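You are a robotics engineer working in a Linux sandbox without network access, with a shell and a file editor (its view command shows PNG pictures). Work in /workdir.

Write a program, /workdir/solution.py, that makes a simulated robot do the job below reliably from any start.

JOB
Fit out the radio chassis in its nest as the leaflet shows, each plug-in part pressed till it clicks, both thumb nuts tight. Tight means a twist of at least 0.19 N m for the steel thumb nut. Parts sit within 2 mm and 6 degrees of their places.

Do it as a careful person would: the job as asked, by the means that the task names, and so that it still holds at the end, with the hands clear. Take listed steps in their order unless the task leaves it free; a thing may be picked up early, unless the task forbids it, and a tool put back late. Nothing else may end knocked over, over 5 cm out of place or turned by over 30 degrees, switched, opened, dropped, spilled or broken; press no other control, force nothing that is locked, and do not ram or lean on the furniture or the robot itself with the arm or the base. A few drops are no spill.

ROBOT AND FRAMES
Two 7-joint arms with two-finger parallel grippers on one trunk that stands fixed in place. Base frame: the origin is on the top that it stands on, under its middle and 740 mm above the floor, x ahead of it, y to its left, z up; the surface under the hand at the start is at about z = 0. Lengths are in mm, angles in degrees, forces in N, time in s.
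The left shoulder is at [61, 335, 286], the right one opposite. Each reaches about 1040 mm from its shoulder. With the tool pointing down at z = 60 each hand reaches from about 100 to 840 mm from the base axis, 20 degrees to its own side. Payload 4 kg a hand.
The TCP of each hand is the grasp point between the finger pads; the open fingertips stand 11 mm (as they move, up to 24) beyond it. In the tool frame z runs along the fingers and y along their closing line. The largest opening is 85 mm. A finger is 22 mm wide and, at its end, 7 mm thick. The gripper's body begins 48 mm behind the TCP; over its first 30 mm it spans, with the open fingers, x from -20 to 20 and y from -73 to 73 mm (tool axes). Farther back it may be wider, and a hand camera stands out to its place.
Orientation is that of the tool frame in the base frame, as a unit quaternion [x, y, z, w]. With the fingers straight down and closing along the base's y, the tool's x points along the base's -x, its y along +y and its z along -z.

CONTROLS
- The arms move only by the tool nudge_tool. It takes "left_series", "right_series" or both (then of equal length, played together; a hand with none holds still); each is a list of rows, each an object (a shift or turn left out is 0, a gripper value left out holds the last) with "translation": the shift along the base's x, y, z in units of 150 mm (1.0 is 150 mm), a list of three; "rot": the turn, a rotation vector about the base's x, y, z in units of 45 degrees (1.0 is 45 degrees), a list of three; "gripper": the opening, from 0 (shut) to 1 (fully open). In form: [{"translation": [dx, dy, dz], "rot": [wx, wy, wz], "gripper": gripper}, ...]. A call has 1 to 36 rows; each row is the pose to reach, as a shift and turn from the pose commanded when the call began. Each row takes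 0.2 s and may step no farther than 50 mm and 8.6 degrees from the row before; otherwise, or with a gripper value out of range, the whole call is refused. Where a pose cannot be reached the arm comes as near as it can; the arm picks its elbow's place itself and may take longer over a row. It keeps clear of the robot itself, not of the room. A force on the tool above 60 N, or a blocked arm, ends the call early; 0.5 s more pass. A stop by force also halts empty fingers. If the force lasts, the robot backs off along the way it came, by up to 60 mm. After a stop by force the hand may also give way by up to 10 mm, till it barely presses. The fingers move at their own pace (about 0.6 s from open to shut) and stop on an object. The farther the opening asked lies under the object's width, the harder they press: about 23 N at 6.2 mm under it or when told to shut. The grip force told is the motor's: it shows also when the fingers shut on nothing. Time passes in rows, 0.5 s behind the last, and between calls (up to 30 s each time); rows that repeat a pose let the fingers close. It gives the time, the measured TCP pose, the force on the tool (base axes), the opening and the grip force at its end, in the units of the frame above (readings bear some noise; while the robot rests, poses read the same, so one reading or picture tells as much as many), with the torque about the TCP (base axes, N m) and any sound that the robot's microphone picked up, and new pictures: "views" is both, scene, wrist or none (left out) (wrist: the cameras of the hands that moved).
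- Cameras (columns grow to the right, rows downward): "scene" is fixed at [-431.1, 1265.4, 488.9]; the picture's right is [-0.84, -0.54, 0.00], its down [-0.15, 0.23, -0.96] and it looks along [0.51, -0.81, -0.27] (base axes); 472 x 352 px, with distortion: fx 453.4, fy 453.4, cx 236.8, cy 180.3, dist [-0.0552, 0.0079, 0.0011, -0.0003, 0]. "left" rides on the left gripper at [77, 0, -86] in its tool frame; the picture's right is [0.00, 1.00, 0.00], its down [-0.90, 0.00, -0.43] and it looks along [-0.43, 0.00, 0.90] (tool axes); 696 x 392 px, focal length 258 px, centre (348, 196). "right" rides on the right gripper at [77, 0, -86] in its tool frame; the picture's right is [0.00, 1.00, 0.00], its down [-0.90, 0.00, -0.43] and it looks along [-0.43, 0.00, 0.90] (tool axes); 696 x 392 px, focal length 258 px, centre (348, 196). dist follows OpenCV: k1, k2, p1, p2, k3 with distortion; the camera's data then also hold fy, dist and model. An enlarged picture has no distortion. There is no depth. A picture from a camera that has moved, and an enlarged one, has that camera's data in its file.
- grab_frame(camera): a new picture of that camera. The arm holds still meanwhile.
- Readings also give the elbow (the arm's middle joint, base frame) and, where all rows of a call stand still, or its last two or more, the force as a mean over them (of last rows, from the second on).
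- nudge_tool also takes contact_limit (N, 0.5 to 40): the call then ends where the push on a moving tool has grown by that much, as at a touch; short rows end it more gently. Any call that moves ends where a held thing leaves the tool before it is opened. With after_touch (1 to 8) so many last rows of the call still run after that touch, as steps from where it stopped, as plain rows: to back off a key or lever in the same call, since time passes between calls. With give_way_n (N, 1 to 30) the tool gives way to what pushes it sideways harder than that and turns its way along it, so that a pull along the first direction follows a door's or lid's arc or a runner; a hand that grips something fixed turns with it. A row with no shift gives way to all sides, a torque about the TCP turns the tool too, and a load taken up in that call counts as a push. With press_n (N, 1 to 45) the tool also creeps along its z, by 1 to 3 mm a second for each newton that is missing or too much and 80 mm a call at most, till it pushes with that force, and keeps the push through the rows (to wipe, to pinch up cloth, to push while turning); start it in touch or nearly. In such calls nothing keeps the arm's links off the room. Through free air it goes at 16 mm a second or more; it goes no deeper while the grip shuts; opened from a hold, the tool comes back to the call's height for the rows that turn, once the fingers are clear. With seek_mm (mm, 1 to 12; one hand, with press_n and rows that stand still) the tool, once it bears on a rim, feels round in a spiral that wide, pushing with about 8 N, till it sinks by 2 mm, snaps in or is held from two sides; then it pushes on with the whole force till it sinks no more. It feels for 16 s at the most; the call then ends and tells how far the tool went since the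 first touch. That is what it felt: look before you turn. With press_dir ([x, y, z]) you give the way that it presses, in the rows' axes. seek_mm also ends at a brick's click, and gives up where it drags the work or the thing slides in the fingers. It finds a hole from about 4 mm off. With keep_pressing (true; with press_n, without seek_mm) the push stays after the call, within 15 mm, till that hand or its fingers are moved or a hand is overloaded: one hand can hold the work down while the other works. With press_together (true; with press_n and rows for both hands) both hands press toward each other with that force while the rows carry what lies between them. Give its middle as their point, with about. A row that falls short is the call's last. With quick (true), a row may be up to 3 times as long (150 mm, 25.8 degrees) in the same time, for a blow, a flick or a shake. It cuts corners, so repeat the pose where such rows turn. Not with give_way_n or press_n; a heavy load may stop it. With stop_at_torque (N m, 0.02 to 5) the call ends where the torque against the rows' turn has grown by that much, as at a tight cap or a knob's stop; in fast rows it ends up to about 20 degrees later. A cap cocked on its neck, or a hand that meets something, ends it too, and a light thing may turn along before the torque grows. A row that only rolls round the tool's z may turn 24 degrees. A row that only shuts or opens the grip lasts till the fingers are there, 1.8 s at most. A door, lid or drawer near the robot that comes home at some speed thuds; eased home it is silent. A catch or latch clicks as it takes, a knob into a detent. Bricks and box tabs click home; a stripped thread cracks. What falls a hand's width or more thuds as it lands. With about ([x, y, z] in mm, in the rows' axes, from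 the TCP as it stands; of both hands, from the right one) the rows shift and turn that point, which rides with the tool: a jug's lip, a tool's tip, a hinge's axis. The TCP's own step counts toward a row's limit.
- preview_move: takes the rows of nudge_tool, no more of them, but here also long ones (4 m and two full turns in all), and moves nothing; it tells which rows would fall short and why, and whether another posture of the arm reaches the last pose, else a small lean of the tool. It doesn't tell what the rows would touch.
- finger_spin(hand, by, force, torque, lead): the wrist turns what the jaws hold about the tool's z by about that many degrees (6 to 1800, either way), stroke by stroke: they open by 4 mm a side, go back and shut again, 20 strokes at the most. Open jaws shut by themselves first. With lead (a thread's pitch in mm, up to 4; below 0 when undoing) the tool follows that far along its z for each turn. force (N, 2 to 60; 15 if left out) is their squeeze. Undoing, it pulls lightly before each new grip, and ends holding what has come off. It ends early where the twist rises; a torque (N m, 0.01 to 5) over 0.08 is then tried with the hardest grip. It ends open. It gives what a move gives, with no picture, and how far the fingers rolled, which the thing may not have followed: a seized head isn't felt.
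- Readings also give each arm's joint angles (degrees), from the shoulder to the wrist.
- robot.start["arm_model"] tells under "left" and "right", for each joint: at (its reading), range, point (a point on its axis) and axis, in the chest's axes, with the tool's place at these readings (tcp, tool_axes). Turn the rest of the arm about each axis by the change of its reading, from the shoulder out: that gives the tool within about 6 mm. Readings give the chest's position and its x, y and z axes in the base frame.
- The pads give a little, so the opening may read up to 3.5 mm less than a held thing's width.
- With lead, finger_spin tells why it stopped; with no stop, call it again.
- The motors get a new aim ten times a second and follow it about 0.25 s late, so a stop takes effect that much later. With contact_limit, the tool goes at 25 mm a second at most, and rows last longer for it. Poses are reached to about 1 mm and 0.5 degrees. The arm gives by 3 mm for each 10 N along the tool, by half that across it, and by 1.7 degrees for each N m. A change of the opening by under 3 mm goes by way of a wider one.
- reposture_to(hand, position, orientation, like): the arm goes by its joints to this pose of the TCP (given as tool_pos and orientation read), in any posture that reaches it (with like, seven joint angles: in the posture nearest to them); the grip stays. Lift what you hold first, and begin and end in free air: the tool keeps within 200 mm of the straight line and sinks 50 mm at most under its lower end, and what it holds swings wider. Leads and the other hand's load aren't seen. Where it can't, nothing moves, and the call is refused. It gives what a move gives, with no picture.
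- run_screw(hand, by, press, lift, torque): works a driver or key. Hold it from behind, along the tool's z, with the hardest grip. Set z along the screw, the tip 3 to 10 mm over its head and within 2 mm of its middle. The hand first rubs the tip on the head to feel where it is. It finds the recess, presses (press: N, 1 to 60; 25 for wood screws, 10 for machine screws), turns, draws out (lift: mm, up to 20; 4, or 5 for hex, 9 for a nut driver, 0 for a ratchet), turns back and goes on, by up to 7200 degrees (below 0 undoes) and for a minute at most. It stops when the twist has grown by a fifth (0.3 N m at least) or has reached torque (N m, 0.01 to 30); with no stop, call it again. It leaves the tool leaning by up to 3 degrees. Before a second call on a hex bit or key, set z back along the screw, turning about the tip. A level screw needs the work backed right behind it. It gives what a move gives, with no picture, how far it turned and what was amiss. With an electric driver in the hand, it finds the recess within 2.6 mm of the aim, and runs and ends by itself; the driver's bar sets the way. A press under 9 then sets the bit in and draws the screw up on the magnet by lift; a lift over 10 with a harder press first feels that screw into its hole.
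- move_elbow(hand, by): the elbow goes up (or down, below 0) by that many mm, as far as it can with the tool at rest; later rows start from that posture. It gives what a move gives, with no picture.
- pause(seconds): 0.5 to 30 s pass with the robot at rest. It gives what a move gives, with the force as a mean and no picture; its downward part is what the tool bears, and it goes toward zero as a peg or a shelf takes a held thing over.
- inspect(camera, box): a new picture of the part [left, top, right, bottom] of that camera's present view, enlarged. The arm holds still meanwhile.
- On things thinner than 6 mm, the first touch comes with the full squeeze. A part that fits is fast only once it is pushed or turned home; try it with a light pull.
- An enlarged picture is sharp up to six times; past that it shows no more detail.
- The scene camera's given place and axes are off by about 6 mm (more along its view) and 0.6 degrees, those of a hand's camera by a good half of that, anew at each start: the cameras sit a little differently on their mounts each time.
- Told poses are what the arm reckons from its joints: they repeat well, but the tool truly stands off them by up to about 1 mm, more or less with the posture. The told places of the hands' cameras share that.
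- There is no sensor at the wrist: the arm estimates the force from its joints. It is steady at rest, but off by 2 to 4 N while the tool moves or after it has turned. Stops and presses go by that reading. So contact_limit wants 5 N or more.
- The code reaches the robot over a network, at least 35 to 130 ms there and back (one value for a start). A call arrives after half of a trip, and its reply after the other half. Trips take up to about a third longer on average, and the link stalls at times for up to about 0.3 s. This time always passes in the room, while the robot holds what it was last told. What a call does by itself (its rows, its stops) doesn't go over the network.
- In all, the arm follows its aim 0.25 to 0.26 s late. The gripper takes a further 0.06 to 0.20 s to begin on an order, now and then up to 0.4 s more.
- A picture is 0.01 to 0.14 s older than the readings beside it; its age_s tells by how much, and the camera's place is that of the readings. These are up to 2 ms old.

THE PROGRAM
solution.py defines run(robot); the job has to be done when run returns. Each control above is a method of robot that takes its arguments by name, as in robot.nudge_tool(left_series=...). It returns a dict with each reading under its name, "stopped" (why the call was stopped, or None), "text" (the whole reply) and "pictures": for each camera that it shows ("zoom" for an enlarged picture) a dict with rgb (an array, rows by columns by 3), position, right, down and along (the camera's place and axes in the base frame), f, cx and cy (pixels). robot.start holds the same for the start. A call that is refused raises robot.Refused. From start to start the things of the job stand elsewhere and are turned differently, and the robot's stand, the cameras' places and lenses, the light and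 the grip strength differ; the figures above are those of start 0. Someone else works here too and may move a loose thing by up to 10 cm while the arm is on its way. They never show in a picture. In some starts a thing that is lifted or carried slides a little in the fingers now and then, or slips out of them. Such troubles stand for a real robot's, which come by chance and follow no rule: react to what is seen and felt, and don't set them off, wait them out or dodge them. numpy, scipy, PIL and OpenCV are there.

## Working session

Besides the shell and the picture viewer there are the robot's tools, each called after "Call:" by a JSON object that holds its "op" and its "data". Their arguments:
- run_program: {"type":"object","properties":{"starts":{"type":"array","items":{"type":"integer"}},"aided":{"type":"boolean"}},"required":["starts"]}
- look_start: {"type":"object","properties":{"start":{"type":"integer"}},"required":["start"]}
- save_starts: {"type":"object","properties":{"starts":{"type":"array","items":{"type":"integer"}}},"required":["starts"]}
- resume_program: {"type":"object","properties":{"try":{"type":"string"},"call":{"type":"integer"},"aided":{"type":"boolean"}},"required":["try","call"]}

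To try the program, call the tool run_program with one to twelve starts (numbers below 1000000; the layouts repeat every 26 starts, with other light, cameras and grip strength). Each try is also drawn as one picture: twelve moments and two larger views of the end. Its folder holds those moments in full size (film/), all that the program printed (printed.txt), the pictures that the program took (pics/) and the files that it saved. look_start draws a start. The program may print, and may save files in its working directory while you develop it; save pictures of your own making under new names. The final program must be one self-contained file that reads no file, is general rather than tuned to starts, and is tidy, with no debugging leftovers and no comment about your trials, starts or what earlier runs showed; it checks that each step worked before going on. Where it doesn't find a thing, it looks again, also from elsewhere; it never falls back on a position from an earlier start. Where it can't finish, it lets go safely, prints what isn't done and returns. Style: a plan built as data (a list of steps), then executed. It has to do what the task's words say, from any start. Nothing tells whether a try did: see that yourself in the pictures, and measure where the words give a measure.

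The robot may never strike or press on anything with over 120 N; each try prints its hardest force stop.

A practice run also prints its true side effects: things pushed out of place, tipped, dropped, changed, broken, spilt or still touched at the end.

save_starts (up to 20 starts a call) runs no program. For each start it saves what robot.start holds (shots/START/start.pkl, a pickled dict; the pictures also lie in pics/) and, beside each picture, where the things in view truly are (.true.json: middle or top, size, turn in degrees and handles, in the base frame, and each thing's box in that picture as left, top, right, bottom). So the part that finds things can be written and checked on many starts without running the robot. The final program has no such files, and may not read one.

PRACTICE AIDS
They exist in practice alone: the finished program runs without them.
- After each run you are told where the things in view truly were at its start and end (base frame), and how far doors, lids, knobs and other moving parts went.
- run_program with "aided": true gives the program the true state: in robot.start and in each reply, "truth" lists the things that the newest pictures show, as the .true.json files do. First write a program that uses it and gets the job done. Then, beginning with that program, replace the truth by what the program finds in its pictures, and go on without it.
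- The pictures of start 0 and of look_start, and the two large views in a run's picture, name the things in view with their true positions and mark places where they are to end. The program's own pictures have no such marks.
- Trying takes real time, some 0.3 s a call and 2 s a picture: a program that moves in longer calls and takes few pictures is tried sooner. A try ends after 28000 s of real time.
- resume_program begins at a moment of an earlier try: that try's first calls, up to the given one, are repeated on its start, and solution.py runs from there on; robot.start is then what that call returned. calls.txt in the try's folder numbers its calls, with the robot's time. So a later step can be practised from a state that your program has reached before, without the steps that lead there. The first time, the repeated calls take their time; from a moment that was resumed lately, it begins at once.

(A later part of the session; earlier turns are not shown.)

```bash
cd /workdir; cat src/f_ways.py
```

```text
# ---------------------------------------------------------------- postures and ways between them

CARRY_HEIGHT = 95.0     # a carried thing's foot stays this high, well over the studs
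LOOK_BACK = 75.0        # the tool stands this far back from a thing to look at it


@dataclass(eq=False)
class Station:
    """Tool poses that an arm takes in turn, the first reached by its joints, with one swing of the elbow."""
    side: str
    poses: list
    joints: np.ndarray
    hand: np.ndarray
    cost: float


def station_for(side, poses, hand, space):
    """The most comfortable station for these poses, or None."""
    best = None
    for swivel in (0, 20, -20, 40, -40, 60, -60):
        if best and best.cost <= 0.15 * abs(swivel):
            break
        joints = [joints_for(side, pose, swivel) for pose in poses]
        if any(row is None for row in joints):
            continue
        joints = np.array(joints)
        balls = body_balls(side, joints, hand)
        clear = space.clearance(balls).min(0)
        if clear[ARM_BALLS:].min() < 0:
            return None
        if clear.min() >= 0:
            crowded = np.maximum(0, 1 - clear / np.clip(balls[0, :, 3], 3, 25)) ** 2 * np.clip(balls[0, :, 3] / 2, 1, 10)
            strained = np.maximum(0, 1 - np.minimum(joints - JOINT_LOW, JOINT_HIGH - joints).min(0) / 15) ** 2
            cost = crowded.sum() + 8 * strained.sum() + 0.15 * abs(swivel)
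            if not best or cost < best.cost:
                best = Station(side, poses, joints, hand, cost)
    return best


def waypoints(side, rolls):
    """Postures over the bench, to pass through or to wait in."""
    places = (180, 230), (270, 140), (300, 210), (480, 140), (480, 210), (260, 400), (480, 400)
    found = []
    for azimuth, (reach, z) in itertools.product(range(-165, 166, 15), places):
        joints = joints_for(side, upright_tool(side, *apply(at(*SHOULDER[side][:2], z, azimuth), reach * X)))
        found += [np.r_[joints[:6], roll] for roll in rolls if joints is not None]
    return found


def sweep(start, end):
    """The joint angles along a move."""
    return np.linspace(start, end, 3 + int(np.abs(end - start)[:6].max() / 2.5 + abs(end[6] - start[6]) / 10))


def route(arm, goal, space, margin=15):
    """Postures that lead an arm to the goal by plain joint moves, all clear of the space and low with a load; or None."""
    side, start, hand = arm.side, arm.joints, arm.carrying()
    nodes = [start, goal] + waypoints(side, {start[6], goal[6], 0.0})
    for tool, up in itertools.product(links(side, [start, goal])[2], (60, 140, 260)):
        nodes += [joints for joints in [joints_for(side, shifted(tool, up * Z))] if joints is not None]
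    clear = space.clearance(body_balls(side, nodes, hand))
    needed = np.minimum(margin, clear[:2].min(0) - 3)
    lowest = min(links(side, [start, goal])[2][:, 2, 3].min(), CARRY_HEIGHT + 30) - 12

    def free(a, b):
        joints = sweep(a, b)
        track = links(side, joints)[2][:, :3, 3]
        return (np.linalg.norm(track - np.linspace(track[0], track[-1], len(track)), axis=1).max() < 170
                and track[:, 2].min() > max(track[[0, -1], 2].min() - 35, lowest)
                and not any(np.abs(move - [a, b]).max() < 20 for move in arm.refused)
                and all((space.clearance(body_balls(side, rows, hand)) >= needed).all() for rows in (joints[::-4], joints)))

    def way_through(postures):
        heights = links(side, postures)[2][:, 2, 3]
        return shortest_way(postures, free, np.abs(heights - 140) if arm.load else np.maximum(0, 200 - heights))

    nodes = np.array(nodes)[(clear >= needed).all(1)]
    way = way_through(nodes)
    if way is None and (found := explore(nodes, free)):
        way = way_through(np.vstack([nodes[:2], found]))
    return way


def shortest_way(nodes, free, tolls):
    """The way from the first of some postures to the second, through any of the others at a toll; or None."""
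    lengths = np.abs(nodes[:, None] - nodes[None])
    lengths = lengths.max(2) + 0.3 * lengths[..., :6].sum(2) + (30 + tolls) * (1 - np.eye(len(nodes)))
    queue, reached = [(0.0, 0.0, (0,))], set()
    for _ in range(4000):
        if not queue:
            break
        _, length, path = heapq.heappop(queue)
        if path[-1] in reached or len(path) > 1 and not free(*nodes[list(path[-2:])]):
            continue
        if path[-1] == 1:
            return nodes[list(path[1:])]
        reached.add(path[-1])
        for k in set(range(len(nodes))) - reached:
            heapq.heappush(queue, (length + lengths[path[-1], k] + lengths[k, 1], length + lengths[path[-1], k], path + (k,)))
    return None


def explore(nodes, free):
    """Grows random trees from the first two of some postures toward the others; gives a chain that joins them, or None."""
    chance, trees = np.random.default_rng(0), ([[nodes[0]]], [[nodes[1]]])

    def grow(tree, target):
        chain = tree[np.abs(np.array([chain[-1] for chain in tree]) - target).dot([1, 1, 1, 1, 0.5, 0.5, 0.2]).argmin()]
        for joints in np.linspace(chain[-1], target, 2 + int(np.abs(target - chain[-1]).max() / 15))[1:]:
            if not free(chain[-1], joints):
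                return None
            chain = chain + [joints]
            tree.append(chain)
        return chain

    for _ in range(1500):
        small, large = sorted(trees, key=len)
        middle = nodes[chance.integers(len(nodes))] if chance.random() < 0.5 else small[chance.integers(len(small))][-1]
        count = len(small)
        grow(small, np.clip(middle + chance.normal(0, 30, 7), JOINT_LOW + 3, JOINT_HIGH - 3))
        if len(small) > count and (chain := grow(large, small[-1][-1])):
            return chain + small[-1]
    return None


def travel_price(start, end):
    return 0.02 * np.abs(start - end).max()


# ---------------------------------------------------------------- grasps and transfers

@dataclass(eq=False)
class Grasp:
    """The tool's pose in a thing's frame, the thing's width between the fingers, and which way up it is put down."""
    pose: np.ndarray
    width: float
    up: np.ndarray
    price: float = 0.0


def grasp_from_above(kind, turn, pitch, lowest):
    """The grasp on an upright thing, turned about its axis and pitched about the fingers' closing line."""
    x, y, length, width, _, high = kind.blocks[-1]
    width = length if turn % 180 else width
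    tips = max(kind.tips, lowest + 1.5 + 11 * abs(np.sin(np.radians(pitch))))
    middle = (high - tips) / 2
    pose = at(x, y, tips + middle * np.cos(np.radians(pitch)), turn) @ DOWN @ pose_of(turn=pitch * Y)
    return Grasp(pose @ at(z=middle - fingertip(width)), width, Z, 0.2 * abs(pitch) + 0.005 * pitch ** 2)


def grasp_across(kind, closing, approach, ups):
    """The grasp along a direction in the thing that gets most hold, while the fingertips clear the bench in two rests."""
    x, y, length, width, low, high = kind.blocks[-1]
    middle, across = np.array([x, y, (low + high) / 2]), np.cross(closing, approach)
    half = np.array([length, 3 if kind.round else width, high - low]) / 2
    face = np.array(list(itertools.product(*[[0] if closing[k] else np.linspace(-h, h, 21) for k, h in enumerate(half)])))
    tips = np.array([a * across + b * approach for a in np.arange(-14, 14.1) for b in np.arange(-14, 16.1, 0.5)])
    clear = np.all([(middle + tips + end * across) @ up >= (kind.hull @ up).min() + 1.3 for end in (11, -11) for up in ups], 0)
    beside, behind = (face @ across)[None] - (tips @ across)[:, None], (tips @ approach)[:, None] - (face @ approach)[None]
    hold = clear * ((abs(beside) < 11) & (behind > 0) & (behind < 20)).mean(1) - 0.002 * np.linalg.norm(tips, axis=1)
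    width, pose = 2 * half @ abs(closing), pose_of(middle + tips[hold.argmax()])
    pose[:3, :3] = np.stack([across, closing, approach], 1)
    return Grasp(pose @ at(z=-fingertip(width)), width, ups[1], 1 / max(0.001, hold.max()))


def shifting_grasps(kind, up):
    """Grasps for putting a thing down elsewhere, the same way up."""
    pitches = (0, 10, -10, 20, -20, 30, -30, 40, -40, 50, -50)
    if up[2] == 1:
        turns = range(0, 360, 180 if kind.size[0] > 60 else min(90, kind.symmetry))
        return [grasp_from_above(kind, turn, pitch, kind.rim if kind.size[0] > 60 else 0.5) for pitch in pitches for turn in turns]
    closings = [s * axis for axis in ((X,) if kind.round else (X, Y, Z)) for s in (1, -1) if axis @ up == 0]
    grasps = [grasp_across(kind, closing, apply(pose_of(turn=pitch * closing), -up), (up, up)) for closing in closings for pitch in pitches[:7]]
    return [replace(grasp, price=grasp.price + 0.3 * tilt_of(kind.resting(up) @ grasp.pose)) for grasp in grasps]


def righting_grasps(kind, up):
    """Grasps for turning a fallen thing upright, or from its head onto its side; the camera must stay off the bench."""
    after = Y if up[2] == -1 else Z
    axis, angle, grasps = unit(np.cross(up, after)), np.degrees(np.arccos(up @ after)), []
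    for share, side in itertools.product((0.3, 0.4, 0.5, 0.6, 0.7), (1, -1)):
        grasp = grasp_across(kind, side * axis, apply(pose_of(turn=share * angle * axis), -up), (up, after))
        camera_up = [grasp.pose[:3, 0] @ way for way in (up, after)]
        if min(camera_up) > -0.72:
            grasps.append(replace(grasp, price=grasp.price + 20 * abs(share - 0.55) + 12 * (camera_up[0] < 0)))
    return grasps


@dataclass(eq=False)
class Transfer:
    """How one arm takes a thing and brings it to a goal: its place in the chassis if final, else one on the bench."""
    cost: float
    thing: Thing = None
    start: np.ndarray = None
    grasp: Grasp = None
    take: Station = None
    goal: np.ndarray = None
    leave: Station = None
    final: bool = False


IMPOSSIBLE = Transfer(np.inf)


def cheapest(transfers):
    return min([IMPOSSIBLE, *transfers], key=lambda transfer: transfer.cost)


class Planner:
    """Chooses the arm, the grasp and the postures for moving one thing."""

    def __init__(self, room, thing, shunned, postures):
        self.thing, self.kind, self.shunned, self.postures = thing, thing.kind, shunned, postures
        self.space, self.sight = Space(room.solids(without=thing)), Space(room.uprights()[-2:])
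        self.fittings = []

    def station(self, side, poses, opening):
        station = station_for(side, poses, hand_balls(opening), self.space)
        if station:
            station.cost += sum(25 * np.exp(-(np.abs(other.joints[0] - station.joints[0]).max() / 20) ** 2)
                                for other in self.shunned if other.side == side)
        return station

    def taking(self, side, pose, grasp):
        """The station for a take: the poses to look from, to pause in, to grip in and to lift to."""
        tool = pose @ grasp.pose
        look = tool @ at(z=-LOOK_BACK)
        if self.sight.in_sight((look @ CAMERA)[:3, 3], apply(pose, self.kind.outer()[1::2] * [0.5, 0.5, 1])).all():
            lifted = shifted(look, (CARRY_HEIGHT + tool[2, 3] - look[2, 3]) * Z)
            station = self.station(side, [look, shifted(tool, 22 * Z), tool, lifted], grasp.width + 12)
            if station:
                station.cost += travel_price(self.postures[side], station.joints[0])
            return station

    def leaving(self, side, goal, grasp, spinning=False):
        """The station for putting down: the pose over the goal and the one at it."""
        tool = goal @ grasp.pose
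        station = self.station(side, [shifted(tool, max(35, CARRY_HEIGHT - goal[2, 3]) * Z), tool], grasp.width + 6)
        if station and spinning:
            joints = [np.r_[station.joints[1, :6], roll] for roll in range(-180, 180, 15)]
            station.cost += 3 * max(0, 10 - self.space.clearance(body_balls(side, joints, station.hand[:5]))[:, ARM_BALLS:].min())
        return station

    def plan(self, goal, spinning, spots):
        """The best next transfer toward the goal, if need be by way of one of some free spots on the bench."""
        kind, pose = self.kind, self.thing.pose
        for pitch, side in itertools.product((0,) if spinning else (0, 8, -8, 16, -16, 24, -24), SHOULDER):
            grasps = {turn: grasp_from_above(kind, turn, pitch, kind.rim) for turn in range(0, 360, min(180, kind.symmetry))}
            leaves = {turn: self.leaving(side, goal, grasp, spinning) for turn, grasp in grasps.items()}
            if any(leaves.values()):
                self.fittings.append((0.4 * abs(pitch) + 0.04 * pitch ** 2, side, goal, grasps, leaves))
        if not self.fittings:
            return IMPOSSIBLE
        up = kind.up_at(pose)
        best = self.next_lift(pose) if is_upright(pose) else self.way_round(righting_grasps(kind, up), spots, np.inf)
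        if best.cost > (30 if best.final else 90):
            shifts = [replace(grasp, price=grasp.price + 20) for grasp in shifting_grasps(kind, up)]
            best = cheapest([best, self.way_round(shifts, spots, best.cost - 5)])
        return best

    def way_round(self, grasps, spots, worth):
        """A transfer to the bench that begins with either arm's easiest lift, if that costs less than it is worth."""
        lifts = sorted((self.easiest_lift(self.thing.pose, grasps, [side]) for side in SHOULDER), key=lambda lift: lift.cost)
        transfers = (self.via_bench(lift, spots) for lift in lifts if lift.cost < worth)
        return next((transfer for transfer in transfers if transfer.take), IMPOSSIBLE)

    def next_lift(self, pose):
        """The lift that rights the thing at that pose, or the transfer that fits it if it is upright."""
        if not is_upright(pose):
            return self.easiest_lift(pose, righting_grasps(self.kind, self.kind.up_at(pose)), SHOULDER)
        best = IMPOSSIBLE
        for price, side, goal, grasps, leaves in self.fittings:
            takes = {turn: self.taking(side, pose, grasp) for turn, grasp in grasps.items() if price < best.cost}
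            for a, b in itertools.product(takes, leaves):
                if takes[a] and leaves[b] and (b - a) % self.kind.symmetry == 0:
                    cost = price + takes[a].cost + leaves[b].cost + travel_price(takes[a].joints[-1], leaves[b].joints[0])
                    best = cheapest([best, Transfer(cost, self.thing, pose, grasps[a], takes[a], goal @ at(yaw=b - a), leaves[b], True)])
        return best

    def easiest_lift(self, pose, grasps, sides):
        best = IMPOSSIBLE
        likes = [pose @ at(yaw=turn) for turn in range(0, 360, self.kind.symmetry)] if pose[2, 2] < -0.9 else [pose]
        for grasp, side, like in itertools.product(sorted(grasps, key=lambda grasp: grasp.price), sides, likes):
            take = grasp.price < best.cost and self.taking(side, like, grasp)
            if take:
                best = cheapest([best, Transfer(grasp.price + take.cost, self.thing, like, grasp, take)])
        return best

    def via_bench(self, lift, spots):
        """Ends a lift at the spot and turn from which the thing is easiest to take on."""
        best = IMPOSSIBLE
        for spot, yaw in itertools.product(spots, range(0, 360, 45)):
            rest = at(*spot[:2], 0, yaw) @ self.kind.resting(lift.grasp.up)
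            leave = lift.cost < best.cost - 15 and self.leaving(lift.take.side, rest, lift.grasp)
            if leave and lift.cost + leave.cost < best.cost - 15:
                cost = lift.cost + leave.cost + travel_price(lift.take.joints[-1], leave.joints[0]) + self.next_lift(rest).cost
                best = cheapest([best, replace(lift, cost=cost, goal=rest, leave=leave)])
        return best
```

```bash
cd /workdir; cat src/g_sight.py src/h_arm.py
```

```text
# ---------------------------------------------------------------- finding things in pictures

def bench_tint(view):
    """The commonest warm colour on the surface in front of the robot."""
    places = view.on_plane(view.pixels()[::3, ::3], 0)
    tints = tint_of(view.soft[::3, ::3])[(abs(places[..., 0] - 280) < 280) & (abs(places[..., 1]) < 620)]
    tints = tints[(tints[:, 2] > 4.2) & (abs(tints[:, 1] + 0.33) < 0.23) & (abs(tints[:, 0] - 0.11) < 0.19)]
    if not len(tints):
        raise Trouble("the bench is not in view")
    groups = [np.linalg.norm(tints[:, :2] - tint[:2], axis=1) < 0.045 for tint in tints[::1 + len(tints) // 200]]
    return np.median(tints[max(groups, key=np.sum)], 0)


def bench_evidence(view, points):
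    """1 where a point shows as bare bench, -1 where it shows as something else, 0 where it does not show."""
    pixels = view.project(points)
    return np.where(view.shows(pixels) & ((points - view.eye) @ view.pose[:3, 2] > 50), view.read(view.bare, pixels) * 2 - 1, 0)


def find_bench(views):
    """The bench's pose: the rectangle of its size that holds the most of its colour."""
    line = np.arange(-1100, 1101, 10.0)
    grid = np.stack(np.meshgrid(line + 250, line, [0.0], indexing="ij"), -1)[:, :, 0]
    evidence = np.array([bench_evidence(view, grid) for view in views])
    bare = cv2.morphologyEx((evidence.max(0) > 0).astype(np.uint8), cv2.MORPH_OPEN, np.ones((3, 3)))
    worth = np.where(bare, 1, -0.5 * evidence.any(0)).astype(np.float32)
    found = []
    for yaw in np.arange(-80, 80.1, 0.5):
        turned = cv2.warpAffine(worth, cv2.getRotationMatrix2D((110, 110), -yaw, 1), worth.shape)
        sums = cv2.boxFilter(turned, -1, (BENCH_SIZE[::-1] // 10 + 1).astype(int), normalize=False, borderType=cv2.BORDER_CONSTANT)
        found.append((sums.max(), yaw, *line[list(np.unravel_index(sums.argmax(), sums.shape))]))
    _, yaw, x, y = max(found)
    return at(250, 0, 0, yaw) @ at(x, y)


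def on_bench(bench, points, inset=0.0):
    return (np.abs(apply(inverse(bench), points)[..., :2]) < BENCH_SIZE / 2 - inset).all(-1)


def leaflet_shape():
    shape, face = Shape(8.0), unit((0, -264, 135))
    for a, b in zip(LEAFLET_SHEET, np.roll(LEAFLET_SHEET, 1, 0)):
        shape.line(a, b, face, unit((a + b) / 2 - LEAFLET_SHEET.mean(0)), -1)
    return shape


LEAFLET, BENCH = leaflet_shape(), Shape(16.0).rect(0, 0, *BENCH_SIZE, 0, 1)


def find_leaflet(views, bench):
    """The leaflet's pose: where a sheet that faces the robot has bare bench just outside its edges alone."""
    edge, out = LEAFLET.rows[::2, :3], LEAFLET.rows[::2, 9:12]
    rings = np.stack([np.maximum(edge + 12 * out, [-999, -999, 0]) - 6 * Y, edge - 8 * out, edge - 30 * out])
    guesses = [bench @ at(*guess) for guess in itertools.product(range(180, 321, 8), range(-300, 301, 10), [0], range(-108, -71, 3))]
    points = np.array([apply(guess, rings) for guess in guesses])
    score = sum((bench_evidence(view, points) > 0).sum(2) @ [1, -1, -1] for view in views)
    return guesses[score.argmax()]


def true_up(views, shape, pose):
    """The pose of the bench or the leaflet, fitted to the borders of the bare bench."""
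    return refine([view.silhouette() for view in views], shape, pose, (10, 10, 0.01, 0.01, 0.01, 2), (24, 16, 10, 6))[0]


WHITE = (-0.07, 0.18)


def resemblance(tints, kind):
    """How like a kind's colour each tint is, from 0 to 1; glare weakens a colour but keeps its hue."""
    red, blue = np.subtract(kind.tint[:2], WHITE)
    strength = np.hypot(red, blue)
    axes = at(yaw=np.degrees(np.arctan2(blue, red)))[:3, :3] / [0.085 + 0.28 * strength, 0.075 + 0.08 * strength, 0.42]
    return np.exp(-0.5 * (((tints - np.float32(kind.tint)) @ np.float32(axes)) ** 2).sum(-1))


def top_points(kind, pose):
    """Points spread over the upper face of a thing."""
    x, y, length, width, low, high = max(kind.blocks, key=lambda block: block[2] * block[3])
    half = np.array([length, width, high - low]) / 2
    up = np.abs(pose[2, :3]).argmax()
    lines = [np.linspace(-0.7, 0.7, 9) * half[k] if k != up else [np.sign(pose[2, k]) * half[k]] for k in range(3)]
    return apply(pose @ at(x, y, (low + high) / 2), list(itertools.product(*lines)))


def filled(view, kind, pose):
    """The share of a thing's top that shows in its colour; 0 if too little of it shows."""
    pixels = view.project(top_points(kind, pose))
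    pixels = pixels[view.shows(pixels)]
    return ((resemblance(view.read(view.tints, pixels), kind) > 0.1) & ~view.read(view.bare, pixels)).mean() if len(pixels) > 40 else 0.0


def apartness(view, kind, pose):
    """From 0 to 1, how bare a narrow ring round a thing is; more of its own colour there counts most against it."""
    points = apply(pose, kind.hull)
    ring = (view.cover(points, 5) > view.cover(points, 2)) & (view.hidden == 0)
    if not ring.any():
        return 0.0
    odd = ~view.bare[ring]
    return (1 - 0.6 * odd.mean()) * (1 - (odd & (resemblance(view.tints[ring], kind) > 0.3)).mean()) ** 3


def shown(view, kind, pose):
    return view.shows(view.outline(kind.shape_at(pose), pose)[1]).mean()


def settle(views, kind, pose, reach):
    """The exact pose of a thing that rests near a guess, and how well its edges fit there."""
    reaches = [r for r in (8, 5, 3, 2, 1.4, 1, 0.6, 0.4) if 0.8 / views[0].scale(pose[:3, 3]) <= r <= reach] or [reach]
    if kind is BOARD:
        return refine(views, kind.shape, pose, (5, 5, 6, 4, 4, 3), reaches)

    def place(x, _=None):
        return shifted(swung(pose, kind.middle(pose), x[2]), (x[0], x[1], 0))

    slack = (4, 4, 0.01 if kind.round and tilt_of(pose) < 10 else min(8, 400 / kind.size[0]))
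    x, quality = fit(views, kind.shape_at(pose), place, slack, reaches)
    return place(x), quality


def judge(view, kind, guess, reach):
    """The (score, pose) for a thing near a guess: by its edges, its colour, and how well it shows."""
    pose, quality = settle([view], kind, guess, reach)
    apart = 1.0 if kind is CHASSIS else apartness(view, kind, pose)
    return quality * np.sqrt(filled(view, kind, pose)) * min(1, shown(view, kind, pose) / 0.9) ** 2 * apart, pose


def could_be(view, kind, pixels):
    """Those of a patch's pixels that have a kind's colour, if the patch may well hold such a thing; or None."""
    length, width, height = kind.size
    alike = pixels[resemblance(view.read(view.tints, pixels), kind) > 0.15]
    area = view.scale(view.on_plane(pixels.mean(0), 0)) ** -2
    fits = len(alike) * area > 0.1 * length * width and len(pixels) * area < 12 * (length + height) * (width + height)
    return alike.tolist() if fits else None


def recognise(view, kind, blob, up=Z):
    """The best (score, pose) for a thing with that direction up within a patch, given as a layer of the picture."""
    pixels = np.argwhere(blob & ~view.bare & (view.hidden == 0))[:, ::-1]
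    alike = len(pixels) and could_be(view, kind, pixels)
    if not alike:
        return 0.0, None
    rest = kind.resting(up)
    *sides, height = np.ptp(apply(rest, kind.hull), axis=0)
    places = view.on_plane(alike[::3], 0.8 * height)
    middle = np.median(places, 0)
    step = np.clip(max(sides) / 40, 1.5, 4)
    radius = np.clip(np.percentile(np.linalg.norm(places - middle, axis=1), 95) - max(sides) / 4, 7 * step, 12 * step)
    yaws = [0] if kind.period(up) == 30 else np.arange(0, kind.period(up), min(10, np.degrees(2.5 * step / max(sides))))
    guesses = [at(*middle[:2], 6 if kind is BOARD else 0, yaw) @ rest for yaw in yaws]
    return best_of(judge(view, kind, guess, 2 * step) for guess in search([view], kind.shape_at(rest), guesses, radius, step)[:4])


def best_of(results):
    return max(results, key=lambda result: result[0])


def find_again(view, kind, pose):
    """The (score, pose) for a thing that should be at about that pose; of its like turns, the nearest."""
    up = kind.up_at(pose)
    results = []
    for reach in (2, 5):
        near, quality = settle([view], kind, pose, reach)
        results += [judge(view, kind, pose, reach), (0.7 * quality ** 2 * shown(view, kind, near), near)]
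    score, found = recognise(view, kind, view.cover(apply(pose, kind.hull), 12) > 0, up)
    score, found = best_of(results + [(score - 0.08, found)])
    if kind.period(up) == 30:
        return score, shifted(pose, (found - pose)[:3, 3])
    likes = [swung(found, kind.middle(found), turn) for turn in range(0, 360, kind.period(up))]
    return score, min(likes, key=lambda like: gap(like, pose)[1])


def markedness(views, kind, pose):
    """How much more a box's faces depart from their own colour where its marks should be than elsewhere."""
    half, marked, plain = np.array(kind.size) / 2, [], []
    for view, axis, side in itertools.product(views, range(3), (1, -1)):
        lines = [np.arange(1.6 - h, h - 1.5, 0.6) if k != axis else [side * h] for k, h in enumerate(half)]
        points = np.array(list(itertools.product(*lines))) + half * Z
        pixels = view.project(apply(pose, points))
        if side * pose[:3, axis] @ unit(view.eye - apply(pose, points.mean(0))) > 0.2 and view.shows(pixels).all():
            tints = view.read(view.tints, pixels)
            departure = np.linalg.norm(tints - np.median(tints, 0), axis=1)
            inside = Space([block_solid(np.eye(4), *mark) for mark in kind.marks]).distance(points) < 0
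            marked += list(departure[inside])
            plain += list(departure[~inside])
    return np.mean(marked) - np.mean(plain) if marked else None


def study(views, kind, near, ups):
    """The (quality, pose) for a thing near a point that views from several sides agree on."""
    region = near + corners(-np.ones(3), np.ones(3)) * (max(kind.size) / 2 + 4)
    found = [recognise(view, kind, view.cover(region, 0) > 0, up) for view in views for up in ups]
    fits = [settle(views, kind, pose, 3)[::-1] for score, pose in found if score > 0.15]
    quality, pose = best_of(fits + [(0.0, None)])
    if pose is None or len(ups) == 1 or not kind.marks:
        return quality, pose
    frame = at(*kind.middle(pose)[:2], 0, yaw_of(pose @ inverse(kind.resting(kind.up_at(pose)))))
    likes = [settle(views, kind, frame @ at(yaw=turn) @ kind.resting(up), 2)[::-1]
             for up in ups for turn in range(0, kind.symmetry if abs(up[2]) else 360, 90)]
    likes = [like for like in likes if like[0] > quality - 0.15]
    note("likes", [(kind.up_at(p), round(q, 2), markedness(views, kind, p)) for q, p in likes])  # dev

    def credit(like):
        marks = markedness(views, kind, like[1])
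        return 0.5 * like[0] + 0.02 * is_upright(like[1]) + (0.04 if marks is None else marks)

    return max(likes, key=credit)


def bench_layer(view, bench):
    """The part of the picture that lies within the bench's edges."""
    bare = view.bare & (view.hidden == 0) & on_bench(bench, view.on_plane(view.pixels(), 0), -10)
    bare = cv2.morphologyEx(bare.astype(np.uint8), cv2.MORPH_OPEN, np.ones((5, 5)))
    layer = np.zeros_like(bare)
    if bare.any():
        cv2.fillConvexPoly(layer, cv2.convexHull(cv2.findNonZero(bare)), 1)
    return cv2.erode(layer, np.ones((5, 5))) > 0


def blobs(view, within):
    """Layers for the patches that are not bare bench, the largest first."""
    odd = cv2.morphologyEx((within & ~view.bare & (view.hidden == 0)).astype(np.uint8), cv2.MORPH_OPEN, np.ones((2, 2)))
    count, labels, stats, middles = cv2.connectedComponentsWithStats(cv2.morphologyEx(odd, cv2.MORPH_CLOSE, np.ones((3, 3))))
    areas = {k: stats[k, cv2.CC_STAT_AREA] / view.scale(view.on_plane(middles[k], 10)) ** 2 for k in range(1, count)}
    return [labels == k for k in sorted(areas, key=areas.get, reverse=True) if areas[k] > 60]


def steep(eye, points, angle=42):
    """Whether points are seen from no farther off the vertical than that."""
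    return np.linalg.norm((points - eye)[..., :2], axis=-1) < eye[2] * np.tan(np.radians(angle))


def redness(views, point):
    """How red the pictures are round a point."""
    spots = point + np.array(list(itertools.product((-1.5, 0, 1.5), repeat=3)))
    return sum(view.read(view.tints, view.project(spots))[:, 0].max() for view in views if view.shows(view.project(point)))


# ---------------------------------------------------------------- one arm

class Arm:
    """An arm with its gripper and camera. Its poses are given as its camera sees the room."""

    def __init__(self, robot, side):
        self.robot, self.side = robot, side
        self.mount = np.eye(4)      # how the camera sits off its told place
        self.offsets = []           # the tool's place by the camera's data less its reading
        self.bench = None           # the bench's tint in this camera
        self.chassis = None         # where this arm finds the chassis
        self.sounds = []
        self.refused = []           # the last moves by the joints that the robot would not make
        self.short = False          # whether the last shift went beyond the arm's reach
        self.load = None            # the thing in the fingers,
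        self.held = None            # its pose in the tool frame,
        self.least_opening = 0.0    # and the opening under which it is gone
        self.read(robot.start)
        self.aim = self.reading

    def read(self, reply):
        self.reading = pose_of(reply[f"{self.side}_tool_pos"])
        self.reading[:3, :3] = Rotation.from_quat(reply[f"{self.side}_orientation"]).as_matrix()
        self.joints = np.array(reply[f"{self.side}_joint angles"], float)
        self.opening = reply[f"{self.side}_grip_width"]
        self.stopped = reply["stopped"]
        self.sounds += re.findall(r"snap|click|pop|thud", " ".join(re.findall(r"heard:.*", reply["text"])))

    def call(self, control, **arguments):
        try:
            reply = getattr(self.robot, control)(**arguments)
        except self.robot.Refused as refusal:
            raise Blocked(f"the robot refused a move: {refusal}") from None
        self.read(reply)
        return reply

    @property
    def bias(self):
        return np.mean(self.offsets[-6:], 0) if self.offsets else np.zeros(3)

    @property
    def pose(self):
        return shifted(self.reading, self.bias)

    @property
    def commanded(self):
        return shifted(self.aim, self.bias)

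    @property
    def dropped(self):
        return self.load is not None and self.opening < self.least_opening

    @property
    def clicked(self):
        """Whether a part has been heard to latch, and not to come loose since."""
        return [sound for sound in self.sounds if sound != "thud"][-1:] in (["snap"], ["click"])

    def arrived(self, goal, aimed):
        """Whether the tool has come to its goal, at which the robot may still be aimed; raises if the load is gone."""
        def near():
            distance, angle = gap(self.reading, goal)
            return distance < 2.5 and angle < 2.5

        stopped = self.stopped
        if "left the tool" in (stopped or "") or not stopped and not near():
            self.rest()
        self.aim, self.stopped = goal if not stopped and (aimed or near()) else self.reading, stopped
        if self.dropped:
            raise Trouble(f"the {self.load.kind.name} slipped out of the fingers")
        return not stopped and near()

    def swing(self, pose, joints):
        """Goes to a pose by the joints."""
        goal = shifted(pose, -self.bias)
        try:
            self.call("reposture_to", hand=self.side, position=goal[:3, 3].tolist(),
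                      orientation=Rotation.from_matrix(goal[:3, :3]).as_quat().tolist(), like=joints.tolist())
        except Blocked:
            self.refused = self.refused[-7:] + [np.array([self.joints, joints])]
            raise
        if not self.arrived(goal, False) and (self.stopped or not self.shift(pose, 25)):
            raise Blocked(f"the arm did not reach its posture: {self.stopped}")

    def shift(self, pose, step, opening=None, **limits):
        """Goes straight to a pose, in rows of that length; tells whether it got there."""
        goal = shifted(pose, -self.bias)
        way, turn = goal[:3, 3] - self.aim[:3, 3], turn_of(goal @ inverse(self.aim))
        count = int(np.clip(np.ceil(max(np.linalg.norm(way) / step, np.linalg.norm(turn) / 6)), 1, 35))
        rows = [{"translation": (way * share / 150).tolist(), "rot": (turn * share / 45).tolist()}
                for share in [*np.arange(1, count + 1) / count, 1]]
        if opening is not None:
            rows[0]["gripper"] = opening / 85
        reply = self.call("nudge_tool", **{f"{self.side}_series": rows}, **limits)
        self.short = "out of reach" in reply["text"]
        return self.arrived(goal, not self.short)

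    def move(self, pose, step=25.0):
        if not self.shift(pose, step) and (self.stopped or not self.shift(pose, step)):
            raise Blocked(f"the hand did not reach its place: {self.stopped}")

    def rise(self, height):
        """Goes straight up by that much, or as far as it can."""
        pose = shifted(self.commanded, height * Z)
        if not self.shift(pose, 25):
            self.shift(pose, 25)

    def push(self, pose, force, step):
        """Goes straight down to a pose till it meets that force; tells whether it met anything."""
        if self.shift(pose, step, contact_limit=force):
            return False
        if self.stopped:
            self.aim = shifted(pose, [-self.bias[0], -self.bias[1], self.reading[2, 3] - pose[2, 3]])
        elif self.short:
            raise Blocked("the hand cannot go down far enough")
        return True

    def feel(self, pose, force, step):
        """Like push, but a stop counts only when it comes twice at one height."""
        height = np.inf
        while self.push(pose, force, step):
            if self.reading[2, 3] > height - 0.8:
                return True
            height = self.reading[2, 3]
        return False

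    def grip(self, opening):
        self.call("nudge_tool", **{f"{self.side}_series": [{"gripper": opening / 85}] * 3})

    def rest(self):
        self.call("pause", seconds=0.5)

    def picture(self, points=None):
        """A view from the camera, enlarged to some points if they are given, with the fingers marked."""
        if points is None:
            picture = self.robot.grab_frame(camera=self.side)["pictures"][self.side]
        else:
            local = apply(inverse(self.pose @ CAMERA @ self.mount), points)
            pixels = (PICTURE / 2 + FOCAL_LENGTH * local[:, :2] / np.maximum(local[:, 2:], 10)).clip(0, PICTURE)
            box = np.r_[np.minimum(pixels.min(0), PICTURE - 16), np.maximum(pixels.max(0), pixels.min(0) + 16).clip(0, PICTURE)]
            picture = self.robot.inspect(camera=self.side, box=box.tolist())["pictures"]["zoom"]
        view = View(picture, self.mount)
        self.offsets.append((view.told @ inverse(CAMERA))[:3, 3] - self.reading[:3, 3])
        self.hide_fingers(view)
        return view

    def hide_fingers(self, view):
        tool, tip, half = view.told @ inverse(CAMERA), fingertip(self.opening), self.opening / 2
        for s in (1, -1):
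            view.hide(apply(tool, corners((-11.5, s * (half + 0.5), tip - 40), (11.5, s * (half + 9), tip))), 0.5)
            view.hide(apply(tool, corners((-20, s * (half - 3), tip - 75), (20, s * (half + 32), tip - 38))), 1)
            view.hide(apply(tool, corners((-20, 0, -90), (20, s * (half + 25), -46))), 1)

    def balls(self):
        return body_balls(self.side, self.joints, hand_balls(self.opening))[0]

    def carrying(self):
        """The hand with its load, as balls in the tool frame."""
        hand = hand_balls(self.opening)
        if not self.load:
            return hand
        length, width, _ = self.load.kind.size
        foot = [(x, y, 4) for x in np.linspace(-length / 2, length / 2, 2 + length // 20)
                for y in np.linspace(-width / 2, width / 2, 2 + width // 20)]
        return np.vstack([hand, np.c_[apply(self.held, foot), np.full(len(foot), 4)]])
```

```bash
cd /workdir; cat src/i_cell.py
```

```text
# ---------------------------------------------------------------- both arms in the room: moving and looking

SURVEY_HEIGHT = 340.0
POSSIBLE, LIKELY, SURE = 0.3, 0.42, 0.6     # scores for how well a thing shows in a picture


class Cell:
    """The robot in its room: brings the arms about safely and keeps track of where things are."""

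    def __init__(self, robot):
        self.arms = {side: Arm(robot, side) for side in SHOULDER}
        self.shunned = []           # the stations that have led to trouble
        self.disturbed = set()      # the kinds of which a thing may have fallen over
        self.mistaken = []          # the kinds and places that a closer look has ruled out
        self.last_place = None      # where a thing was last lost
        views = [self.start_view(name, picture) for name, picture in robot.start["pictures"].items()]
        bench = true_up(views, BENCH, find_bench(views))
        self.room = Room(bench, true_up(views, LEAFLET, find_leaflet(views, bench)))
        grid = [(x, y, 0) for x in range(-380, 381, 20) for y in range(-580, 581, 20)]
        cells = apply(bench, grid)
        near = np.min([np.linalg.norm((cells - shoulder)[:, :2], axis=1) for shoulder in SHOULDER.values()], 0) < 850
        self.cells = cells[near & (Space(self.room.uprights()).distance(cells + 10 * Z) > 0)]
        self.seen_bare = np.zeros(len(self.cells), bool)
        self.outlooks = [(side, pose, self.covered_from(pose)) for side, pose in self.outlook_poses()
                         if joints_for(side, pose) is not None]
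        self.wide_views = []

    def start_view(self, name, picture):
        view = View(picture)
        if name in self.arms:
            self.arms[name].hide_fingers(view)
        self.hide_robot(view, name)
        bench = bench_tint(view)
        if name in self.arms:
            self.arms[name].bench = bench
        return view.compare(bench)

    def hide_robot(self, view, camera):
        for side, arm in self.arms.items():
            for solid in ball_solids(arm.balls()[:ARM_BALLS if side == camera else None]):
                view.hide(solid.points(), 8)
        for solid in TRUNK:
            view.hide(np.maximum(solid.points(), [-np.inf, -np.inf, 0]), 5)

    def other(self, arm):
        return next(other for other in self.arms.values() if other is not arm)

    # moving

    def travel(self, station):
        """Brings an arm to the first pose of a station; if the robot refuses, by other ways with more room."""
        arm = self.arms[station.side]
        for berth, margin in ((50, 15), (100, 25), (200, 30)):
            try:
                self.follow(arm, self.clear_way(arm, station, berth, margin)[:-1])
                arm.swing(station.poses[0], station.joints[0])
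                return arm
            except Blocked as trouble:
                note("travel trouble", berth, trouble)  # dev
                if arm.stopped or berth == 200:
                    raise

    @contextlib.contextmanager
    def working_at(self, station):
        """Travels to a station, and shuns it from then on if the arm is blocked on the way or there."""
        try:
            yield self.travel(station)
        except Blocked:
            self.shunned.append(station)
            raise

    def clear_way(self, arm, station, berth, margin):
        """Postures that lead to a station, after the other arm has made that much room."""
        other, solids = self.other(arm), self.room.solids(without=arm.load)
        way = route(arm, station.joints[0], Space(solids), margin)
        if way is not None:
            track = np.vstack([sweep(a, b)[::2] for a, b in zip([arm.joints, *way], way)] + [station.joints])
            self.give_way(other, body_balls(arm.side, track, arm.carrying()).reshape(-1, 4), berth)
            way = route(arm, station.joints[0], Space(solids + ball_solids(other.balls(), 10)), margin)
        if way is None:
            raise Blocked("there is no free way for the arm")
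        return way

    @staticmethod
    def follow(arm, way):
        for joints in way:
            arm.swing(links(arm.side, joints)[2][0], joints)

    def give_way(self, arm, needed, berth):
        """Takes an idle arm to a posture on its own side, that far or more from some balls, unless it is there already."""
        hand = arm.carrying()

        def room_left(joints):
            balls = body_balls(arm.side, joints, hand)[0]
            return (cdist(balls[:, :3], needed[:, :3]) - balls[:, 3:] - needed[:, 3]).min()

        def worth(joints):
            tool = links(arm.side, joints)[2][0, :3, 3]
            aside = min(500, np.linalg.norm((tool - self.room.bench[:3, 3])[:2])) + 0.3 * tool[2]
            return min(berth + 40, room_left(joints)) + 0.1 * aside - 0.1 * np.abs(joints - arm.joints).max()

        now = room_left(arm.joints)
        if now > berth:
            return
        space = Space(self.room.solids() + ball_solids(self.other(arm).balls(), 10))
        places = [joints for joints in waypoints(arm.side, {np.clip(arm.joints[6], -100, 100)})
                  if -125 < joints[0] < 50 and links(arm.side, joints)[2][0, 2, 3] > 200 and room_left(joints) > now + 8
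                  and space.clearance(body_balls(arm.side, joints, hand)).min() > 15]
        for joints in sorted(places, key=worth, reverse=True)[:4]:
            way = route(arm, joints, space)
            if way is not None:
                return self.follow(arm, way)

    # looking

    def glance(self, arm, points=None):
        """A view with its tints, in which the robot is marked as of no use."""
        view = arm.picture(points)
        self.hide_robot(view, arm.side)
        return view.compare(arm.bench)

    def look(self, arm, points=None, without=None):
        """A view in which the robot, the leaflet and the known things but one are marked as of no use."""
        view = self.glance(arm, points)
        if points is None and arm.pose[2, 3] > 250:
            self.wide_views.append(copy.deepcopy(view))
            self.room.bench = true_up(self.wide_views, BENCH, self.room.bench)
            self.room.leaflet = true_up(self.wide_views, LEAFLET, self.room.leaflet)
        view.hide(apply(self.room.leaflet, np.vstack([LEAFLET_SHEET, LEAFLET_SHEET[:2] * [1, -1, 0]])), 4)
        for thing in self.room.things:
            if thing is not without:
                self.hide_thing(view, thing)
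        if without and not without.fitted:
            view.hidden[view.cover(apply(without.pose, without.kind.outer()), 3) > 0] = 0
            arm.hide_fingers(view)
        return view

    @staticmethod
    def hide_thing(view, thing):
        for block in thing.kind.blocks:
            view.hide(block_solid(thing.pose, *block).points(), 3)

    @staticmethod
    def outlook_poses():
        for side, azimuth, reach, roll in itertools.product(SHOULDER, range(-120, 121, 20), (260, 380, 500, 610), (0, 80, -80, 160, -160)):
            yield side, upright_tool(side, *apply(at(*SHOULDER[side][:2], SURVEY_HEIGHT, azimuth), reach * X), roll)

    def covered_from(self, pose):
        """Which cells of the bench the camera would show well from a tool pose."""
        camera = pose @ CAMERA
        local = apply(inverse(camera), self.cells)
        pixels = PICTURE / 2 + FOCAL_LENGTH * local[:, :2] / np.maximum(local[:, 2:], 1)
        covered = ((pixels > 25) & (pixels < [670, 220])).all(1) & steep(camera[:3, 3], self.cells)
        covered[covered] = Space(self.room.uprights()).in_sight(camera[:3, 3], self.cells[covered] + 20 * Z)
        return covered

    def missing(self, kinds):
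        """Those of a list of kinds, which may repeat, that are not among the known things."""
        known = [thing.kind for thing in self.room.things]
        return [kind for kind in dict.fromkeys(kinds) if known.count(kind) < kinds.count(kind)]

    def loose(self, kind=None):
        return [thing for thing in self.room.things if not thing.fitted and kind in (None, thing.kind)]

    def lose(self, thing):
        """Forgets where a thing is."""
        self.room.things.remove(thing)
        self.disturbed.add(thing.kind)
        self.last_place = thing.pose[:3, 3]

    def ups_of(self, kind):
        return kind.ups if kind in self.disturbed else (Z,)

    def locate(self, kind):
        """The loose things of a kind, looked for and examined as far as needed; if one is missing, all is looked over anew."""
        anew = False
        for _ in range(8):
            if not self.survey([part for part in PARTS if part is kind], self.last_place) and not anew:
                anew, self.mistaken = True, []
                self.room.things = [thing for thing in self.room.things if thing.fitted]
                self.survey(PARTS)
            if all([self.examine(thing) for thing in self.loose(kind) if thing.certainty < SURE]):
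                break
        if not self.loose(kind):
            raise Failure(f"the {kind.name} is nowhere to be seen")
        return self.loose(kind)

    def survey(self, kinds, around=None, spread=150.0):
        """Looks over the bench, first round a place if one is given; tells whether things of all these kinds are then known."""
        interest = np.ones(len(self.cells))
        if around is not None:
            interest = 0.01 + np.exp(-0.5 * (np.linalg.norm((self.cells - around)[:, :2], axis=1) / spread) ** 2)
        outlooks = list(self.outlooks)
        for _ in range(14):
            if not self.missing(kinds):
                break
            station, covered = self.best_outlook(outlooks, interest)
            try:
                arm = self.travel(station)
            except Trouble:
                continue
            arm.rest()
            interest *= np.where(self.scan(arm), 0.01, np.where(covered, 0.4, 1))
        return not self.missing(kinds)

    def best_outlook(self, outlooks, interest):
        """Takes the most telling outlook that can be reached off the list."""
        def worth(outlook):
            side, pose, covered = outlook
            return interest[covered].sum() / (1 + np.abs(joints_for(side, pose) - self.arms[side].joints).max() / 400)

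        space = Space(self.room.solids())
        outlooks.sort(key=worth)
        while outlooks:
            side, pose, covered = outlooks.pop()
            station = station_for(side, [pose], hand_balls(self.arms[side].opening), space)
            if station and station.cost < 8:
                return station, covered
        raise Trouble("there is no place left to look from")

    def sought(self):
        """The kinds that an unknown patch may be: at first the chassis, then those that are not all fitted."""
        fitted = [thing.kind for thing in self.room.things if thing.fitted]
        return [kind for kind in dict.fromkeys(PARTS) if fitted.count(kind) < PARTS.count(kind)] if fitted else self.missing([CHASSIS])

    def scan(self, arm):
        """Looks closely at each unknown patch in view; gives the cells that are then accounted for."""
        view = self.look(arm)
        within, unclear = bench_layer(view, self.room.bench), np.zeros_like(view.hidden)
        while (blob := next(iter(blobs(view, within & (unclear == 0))), None)) is not None:
            pixels = np.argwhere(blob)[:, ::-1]
            whole = ((pixels > 3) & (pixels < PICTURE - 4)).all()
            thing = None
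            if whole and steep(view.eye, view.on_plane(pixels.mean(0), 0), 50) and any(could_be(view, kind, pixels) for kind in self.sought()):
                thing = self.identify(arm, view, blob)
            if thing and self.admit(thing):
                self.hide_thing(view, thing)
            else:
                unclear |= cv2.dilate(blob.astype(np.uint8), np.ones((3, 3)))
        pixels = view.project(self.cells)
        plain = cv2.erode((within & view.bare & (view.hidden == 0)).astype(np.uint8), np.ones((9, 9)))
        bare = view.shows(pixels) & (view.read(plain, pixels) > 0)
        self.seen_bare |= bare
        note("scan", [kind.name[:8] for kind in self.missing(PARTS)])  # dev
        return (Space(self.room.solids()[3:]).distance(self.cells + 5 * Z) < 0) | bare & steep(view.eye, self.cells)

    def identify(self, arm, view, blob):
        """The thing that a patch shows in an enlarged picture, or None."""
        pixels = np.argwhere(blob)[:, ::-1]
        room = 14 * view.scale(view.on_plane(pixels.mean(0), 0))
        close = self.look(arm, view.on_plane(corners(pixels.min(0) - room, pixels.max(0) + room), 0))
        layer = view.read(cv2.dilate(blob.astype(np.uint8), np.ones((5, 5))), view.project(close.on_plane(close.pixels(), 0))) > 0
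        results = [(*recognise(close, kind, layer, up), kind) for kind in self.sought() for up in self.ups_of(kind)]
        results = [(score * shown(close, kind, pose) ** 3, pose, kind) for score, pose, kind in results if score and not any(
            kind is other and np.linalg.norm(kind.middle(pose) - place) < 15 for other, place in self.mistaken)]
        score, pose, kind = best_of(results + [(0.0, None, None)])
        note("identify", view.on_plane(pixels.mean(0), 10), [(k.name[:8], round(s, 2)) for s, _, k in sorted(results, key=lambda r: -r[0])[:4] if s > 0.02])  # dev
        keep("blob", (close, layer, [(s, p, k.name) for s, p, k in results]))  # dev
        if kind is CHASSIS or kind in self.disturbed:
            return Thing(kind, pose, min(score, 0.9 * SURE)) if score > POSSIBLE else None
        return Thing(kind, pose, score) if score > LIKELY else None

    def admit(self, thing):
        """Adds a thing to the room; if there would be too many of its kind, it has to outdo the least certain one."""
        if not self.missing([CHASSIS, *PARTS]).count(thing.kind):
            rival = min(self.loose(thing.kind), key=lambda other: other.certainty)
            if rival.certainty >= thing.certainty:
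                return False
            self.room.things.remove(rival)
        self.room.things.append(thing)
        return True

    def views_round(self, arms, middle, height, take_view):
        """Views of a point from four sides, with the tool at about that height, by further arms if one gets too few."""
        views = []
        for arm in arms:
            for roll in sorted((-135, -45, 45, 135), reverse=bool(arm.joints[6] > 0)):
                if station := self.viewpoint(arm.side, middle, height, roll):
                    with contextlib.suppress(Trouble):
                        self.travel(station).grip(85)
                        views.append(take_view(arm))
            if len(views) >= 3:
                break
        return views

    def viewpoint(self, side, middle, height, roll):
        """A station from which the camera sees a point, as nearly from over it as there is room for; or None."""
        space, sight, steps = Space(self.room.solids()), Space(self.room.uprights()), np.linspace(-0.35, 0.35, 5) * height
        shifts = sorted(itertools.product(steps, steps, (height, height + 50)), key=np.linalg.norm)
        leans = [pose_of(turn=lean * at(yaw=yaw)[:3, 0]) for lean in (15, 30) for yaw in range(0, 360, 45)]
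        options = [(np.eye(4), shift) for shift in shifts] + [(lean, shift) for lean in leans for shift in shifts[:3]]
        poses = (at(*middle) @ lean @ shifted(upright_tool(side, *middle * [1, 1, 0] + shift, roll) @ at(-10), -middle)
                 for lean, shift in options)
        stations = (station_for(side, [pose], hand_balls(85), space) for pose in poses
                    if sight.in_sight((pose @ CAMERA)[:3, 3], middle[None]).all())
        return next((station for station in stations if station and station.cost < 10), None)

    def arms_for(self, point):
        """Both arms, first the one that works more easily at a point."""
        return sorted(self.arms.values(), key=lambda arm: abs(np.linalg.norm(point - SHOULDER[arm.side]) - 500))

    def examine(self, thing):
        """Makes sure of what a thing is and which way up it lies; forgets it if it is something else."""
        kind, middle, views = thing.kind, thing.kind.middle(thing.pose), []
        if len(kind.ups) > 1:
            views = self.views_round(self.arms_for(middle), middle, 75, lambda arm: self.look(arm, apply(thing.pose, kind.outer(8)), thing))
        quality, pose = study(views, kind, middle, self.ups_of(kind)) if views else (1.0, thing.pose)
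        note("examine", kind.name, len(views), "views", quality, pose is not None and (kind.up_at(pose), kind.middle(pose)), "was", kind.up_at(thing.pose), middle)  # dev
        keep("study", (views, kind.name, thing.pose, pose))  # dev
        if quality < 0.4:
            self.room.things.remove(thing)
            self.mistaken.append((kind, middle))
            return False
        thing.pose, thing.certainty = pose, 1.0
        return True

    def calibrate(self, arm, chassis):
        """Finds how the camera sits on the hand, and the chassis's exact place, from views of it from all round."""
        frame = apply(chassis.pose, CHASSIS.outer(8))
        views = self.views_round([arm], frame.mean(0), 170, lambda _: self.look(arm, frame, chassis))
        if len(views) < 3:
            raise Trouble("the chassis cannot be seen from enough sides")

        def fit_from(start):
            def place(x, view):
                return view.pose @ inverse(view.told @ pose_of(start + x[3:6], x[6:9])) @ chassis.pose @ at(x[0], x[1], 0, x[2])

            x, quality = fit(views, CHASSIS.shape, place, (10, 10, 3, 4, 4, 6, 0.5, 0.5, 0.5), (16, 12, 8, 8, 6, 4, 3, 2, 1.5, 1, 0.6, 0.4))
            note("calibrate", start, x, quality)  # dev
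            return quality, pose_of(start + x[3:6], x[6:9]), chassis.pose @ at(x[0], x[1], 0, x[2])

        quality, mount, pose = best_of(fit_from(z * Z) for z in (0, -6, 6))
        if quality < 0.65:
            raise Trouble("the chassis does not show clearly")
        for view in views:
            view.pose = view.told @ mount
        arm.mount, self.wide_views = mount, []
        chassis.pose = arm.chassis = max((pose, pose @ at(yaw=180)), key=lambda pose: redness(views, apply(pose, RED_PIN)))
        note("chassis", chassis.pose[:3, 3], yaw_of(chassis.pose), [redness(views, apply(p, RED_PIN)) for p in (pose, pose @ at(yaw=180))])  # dev
```

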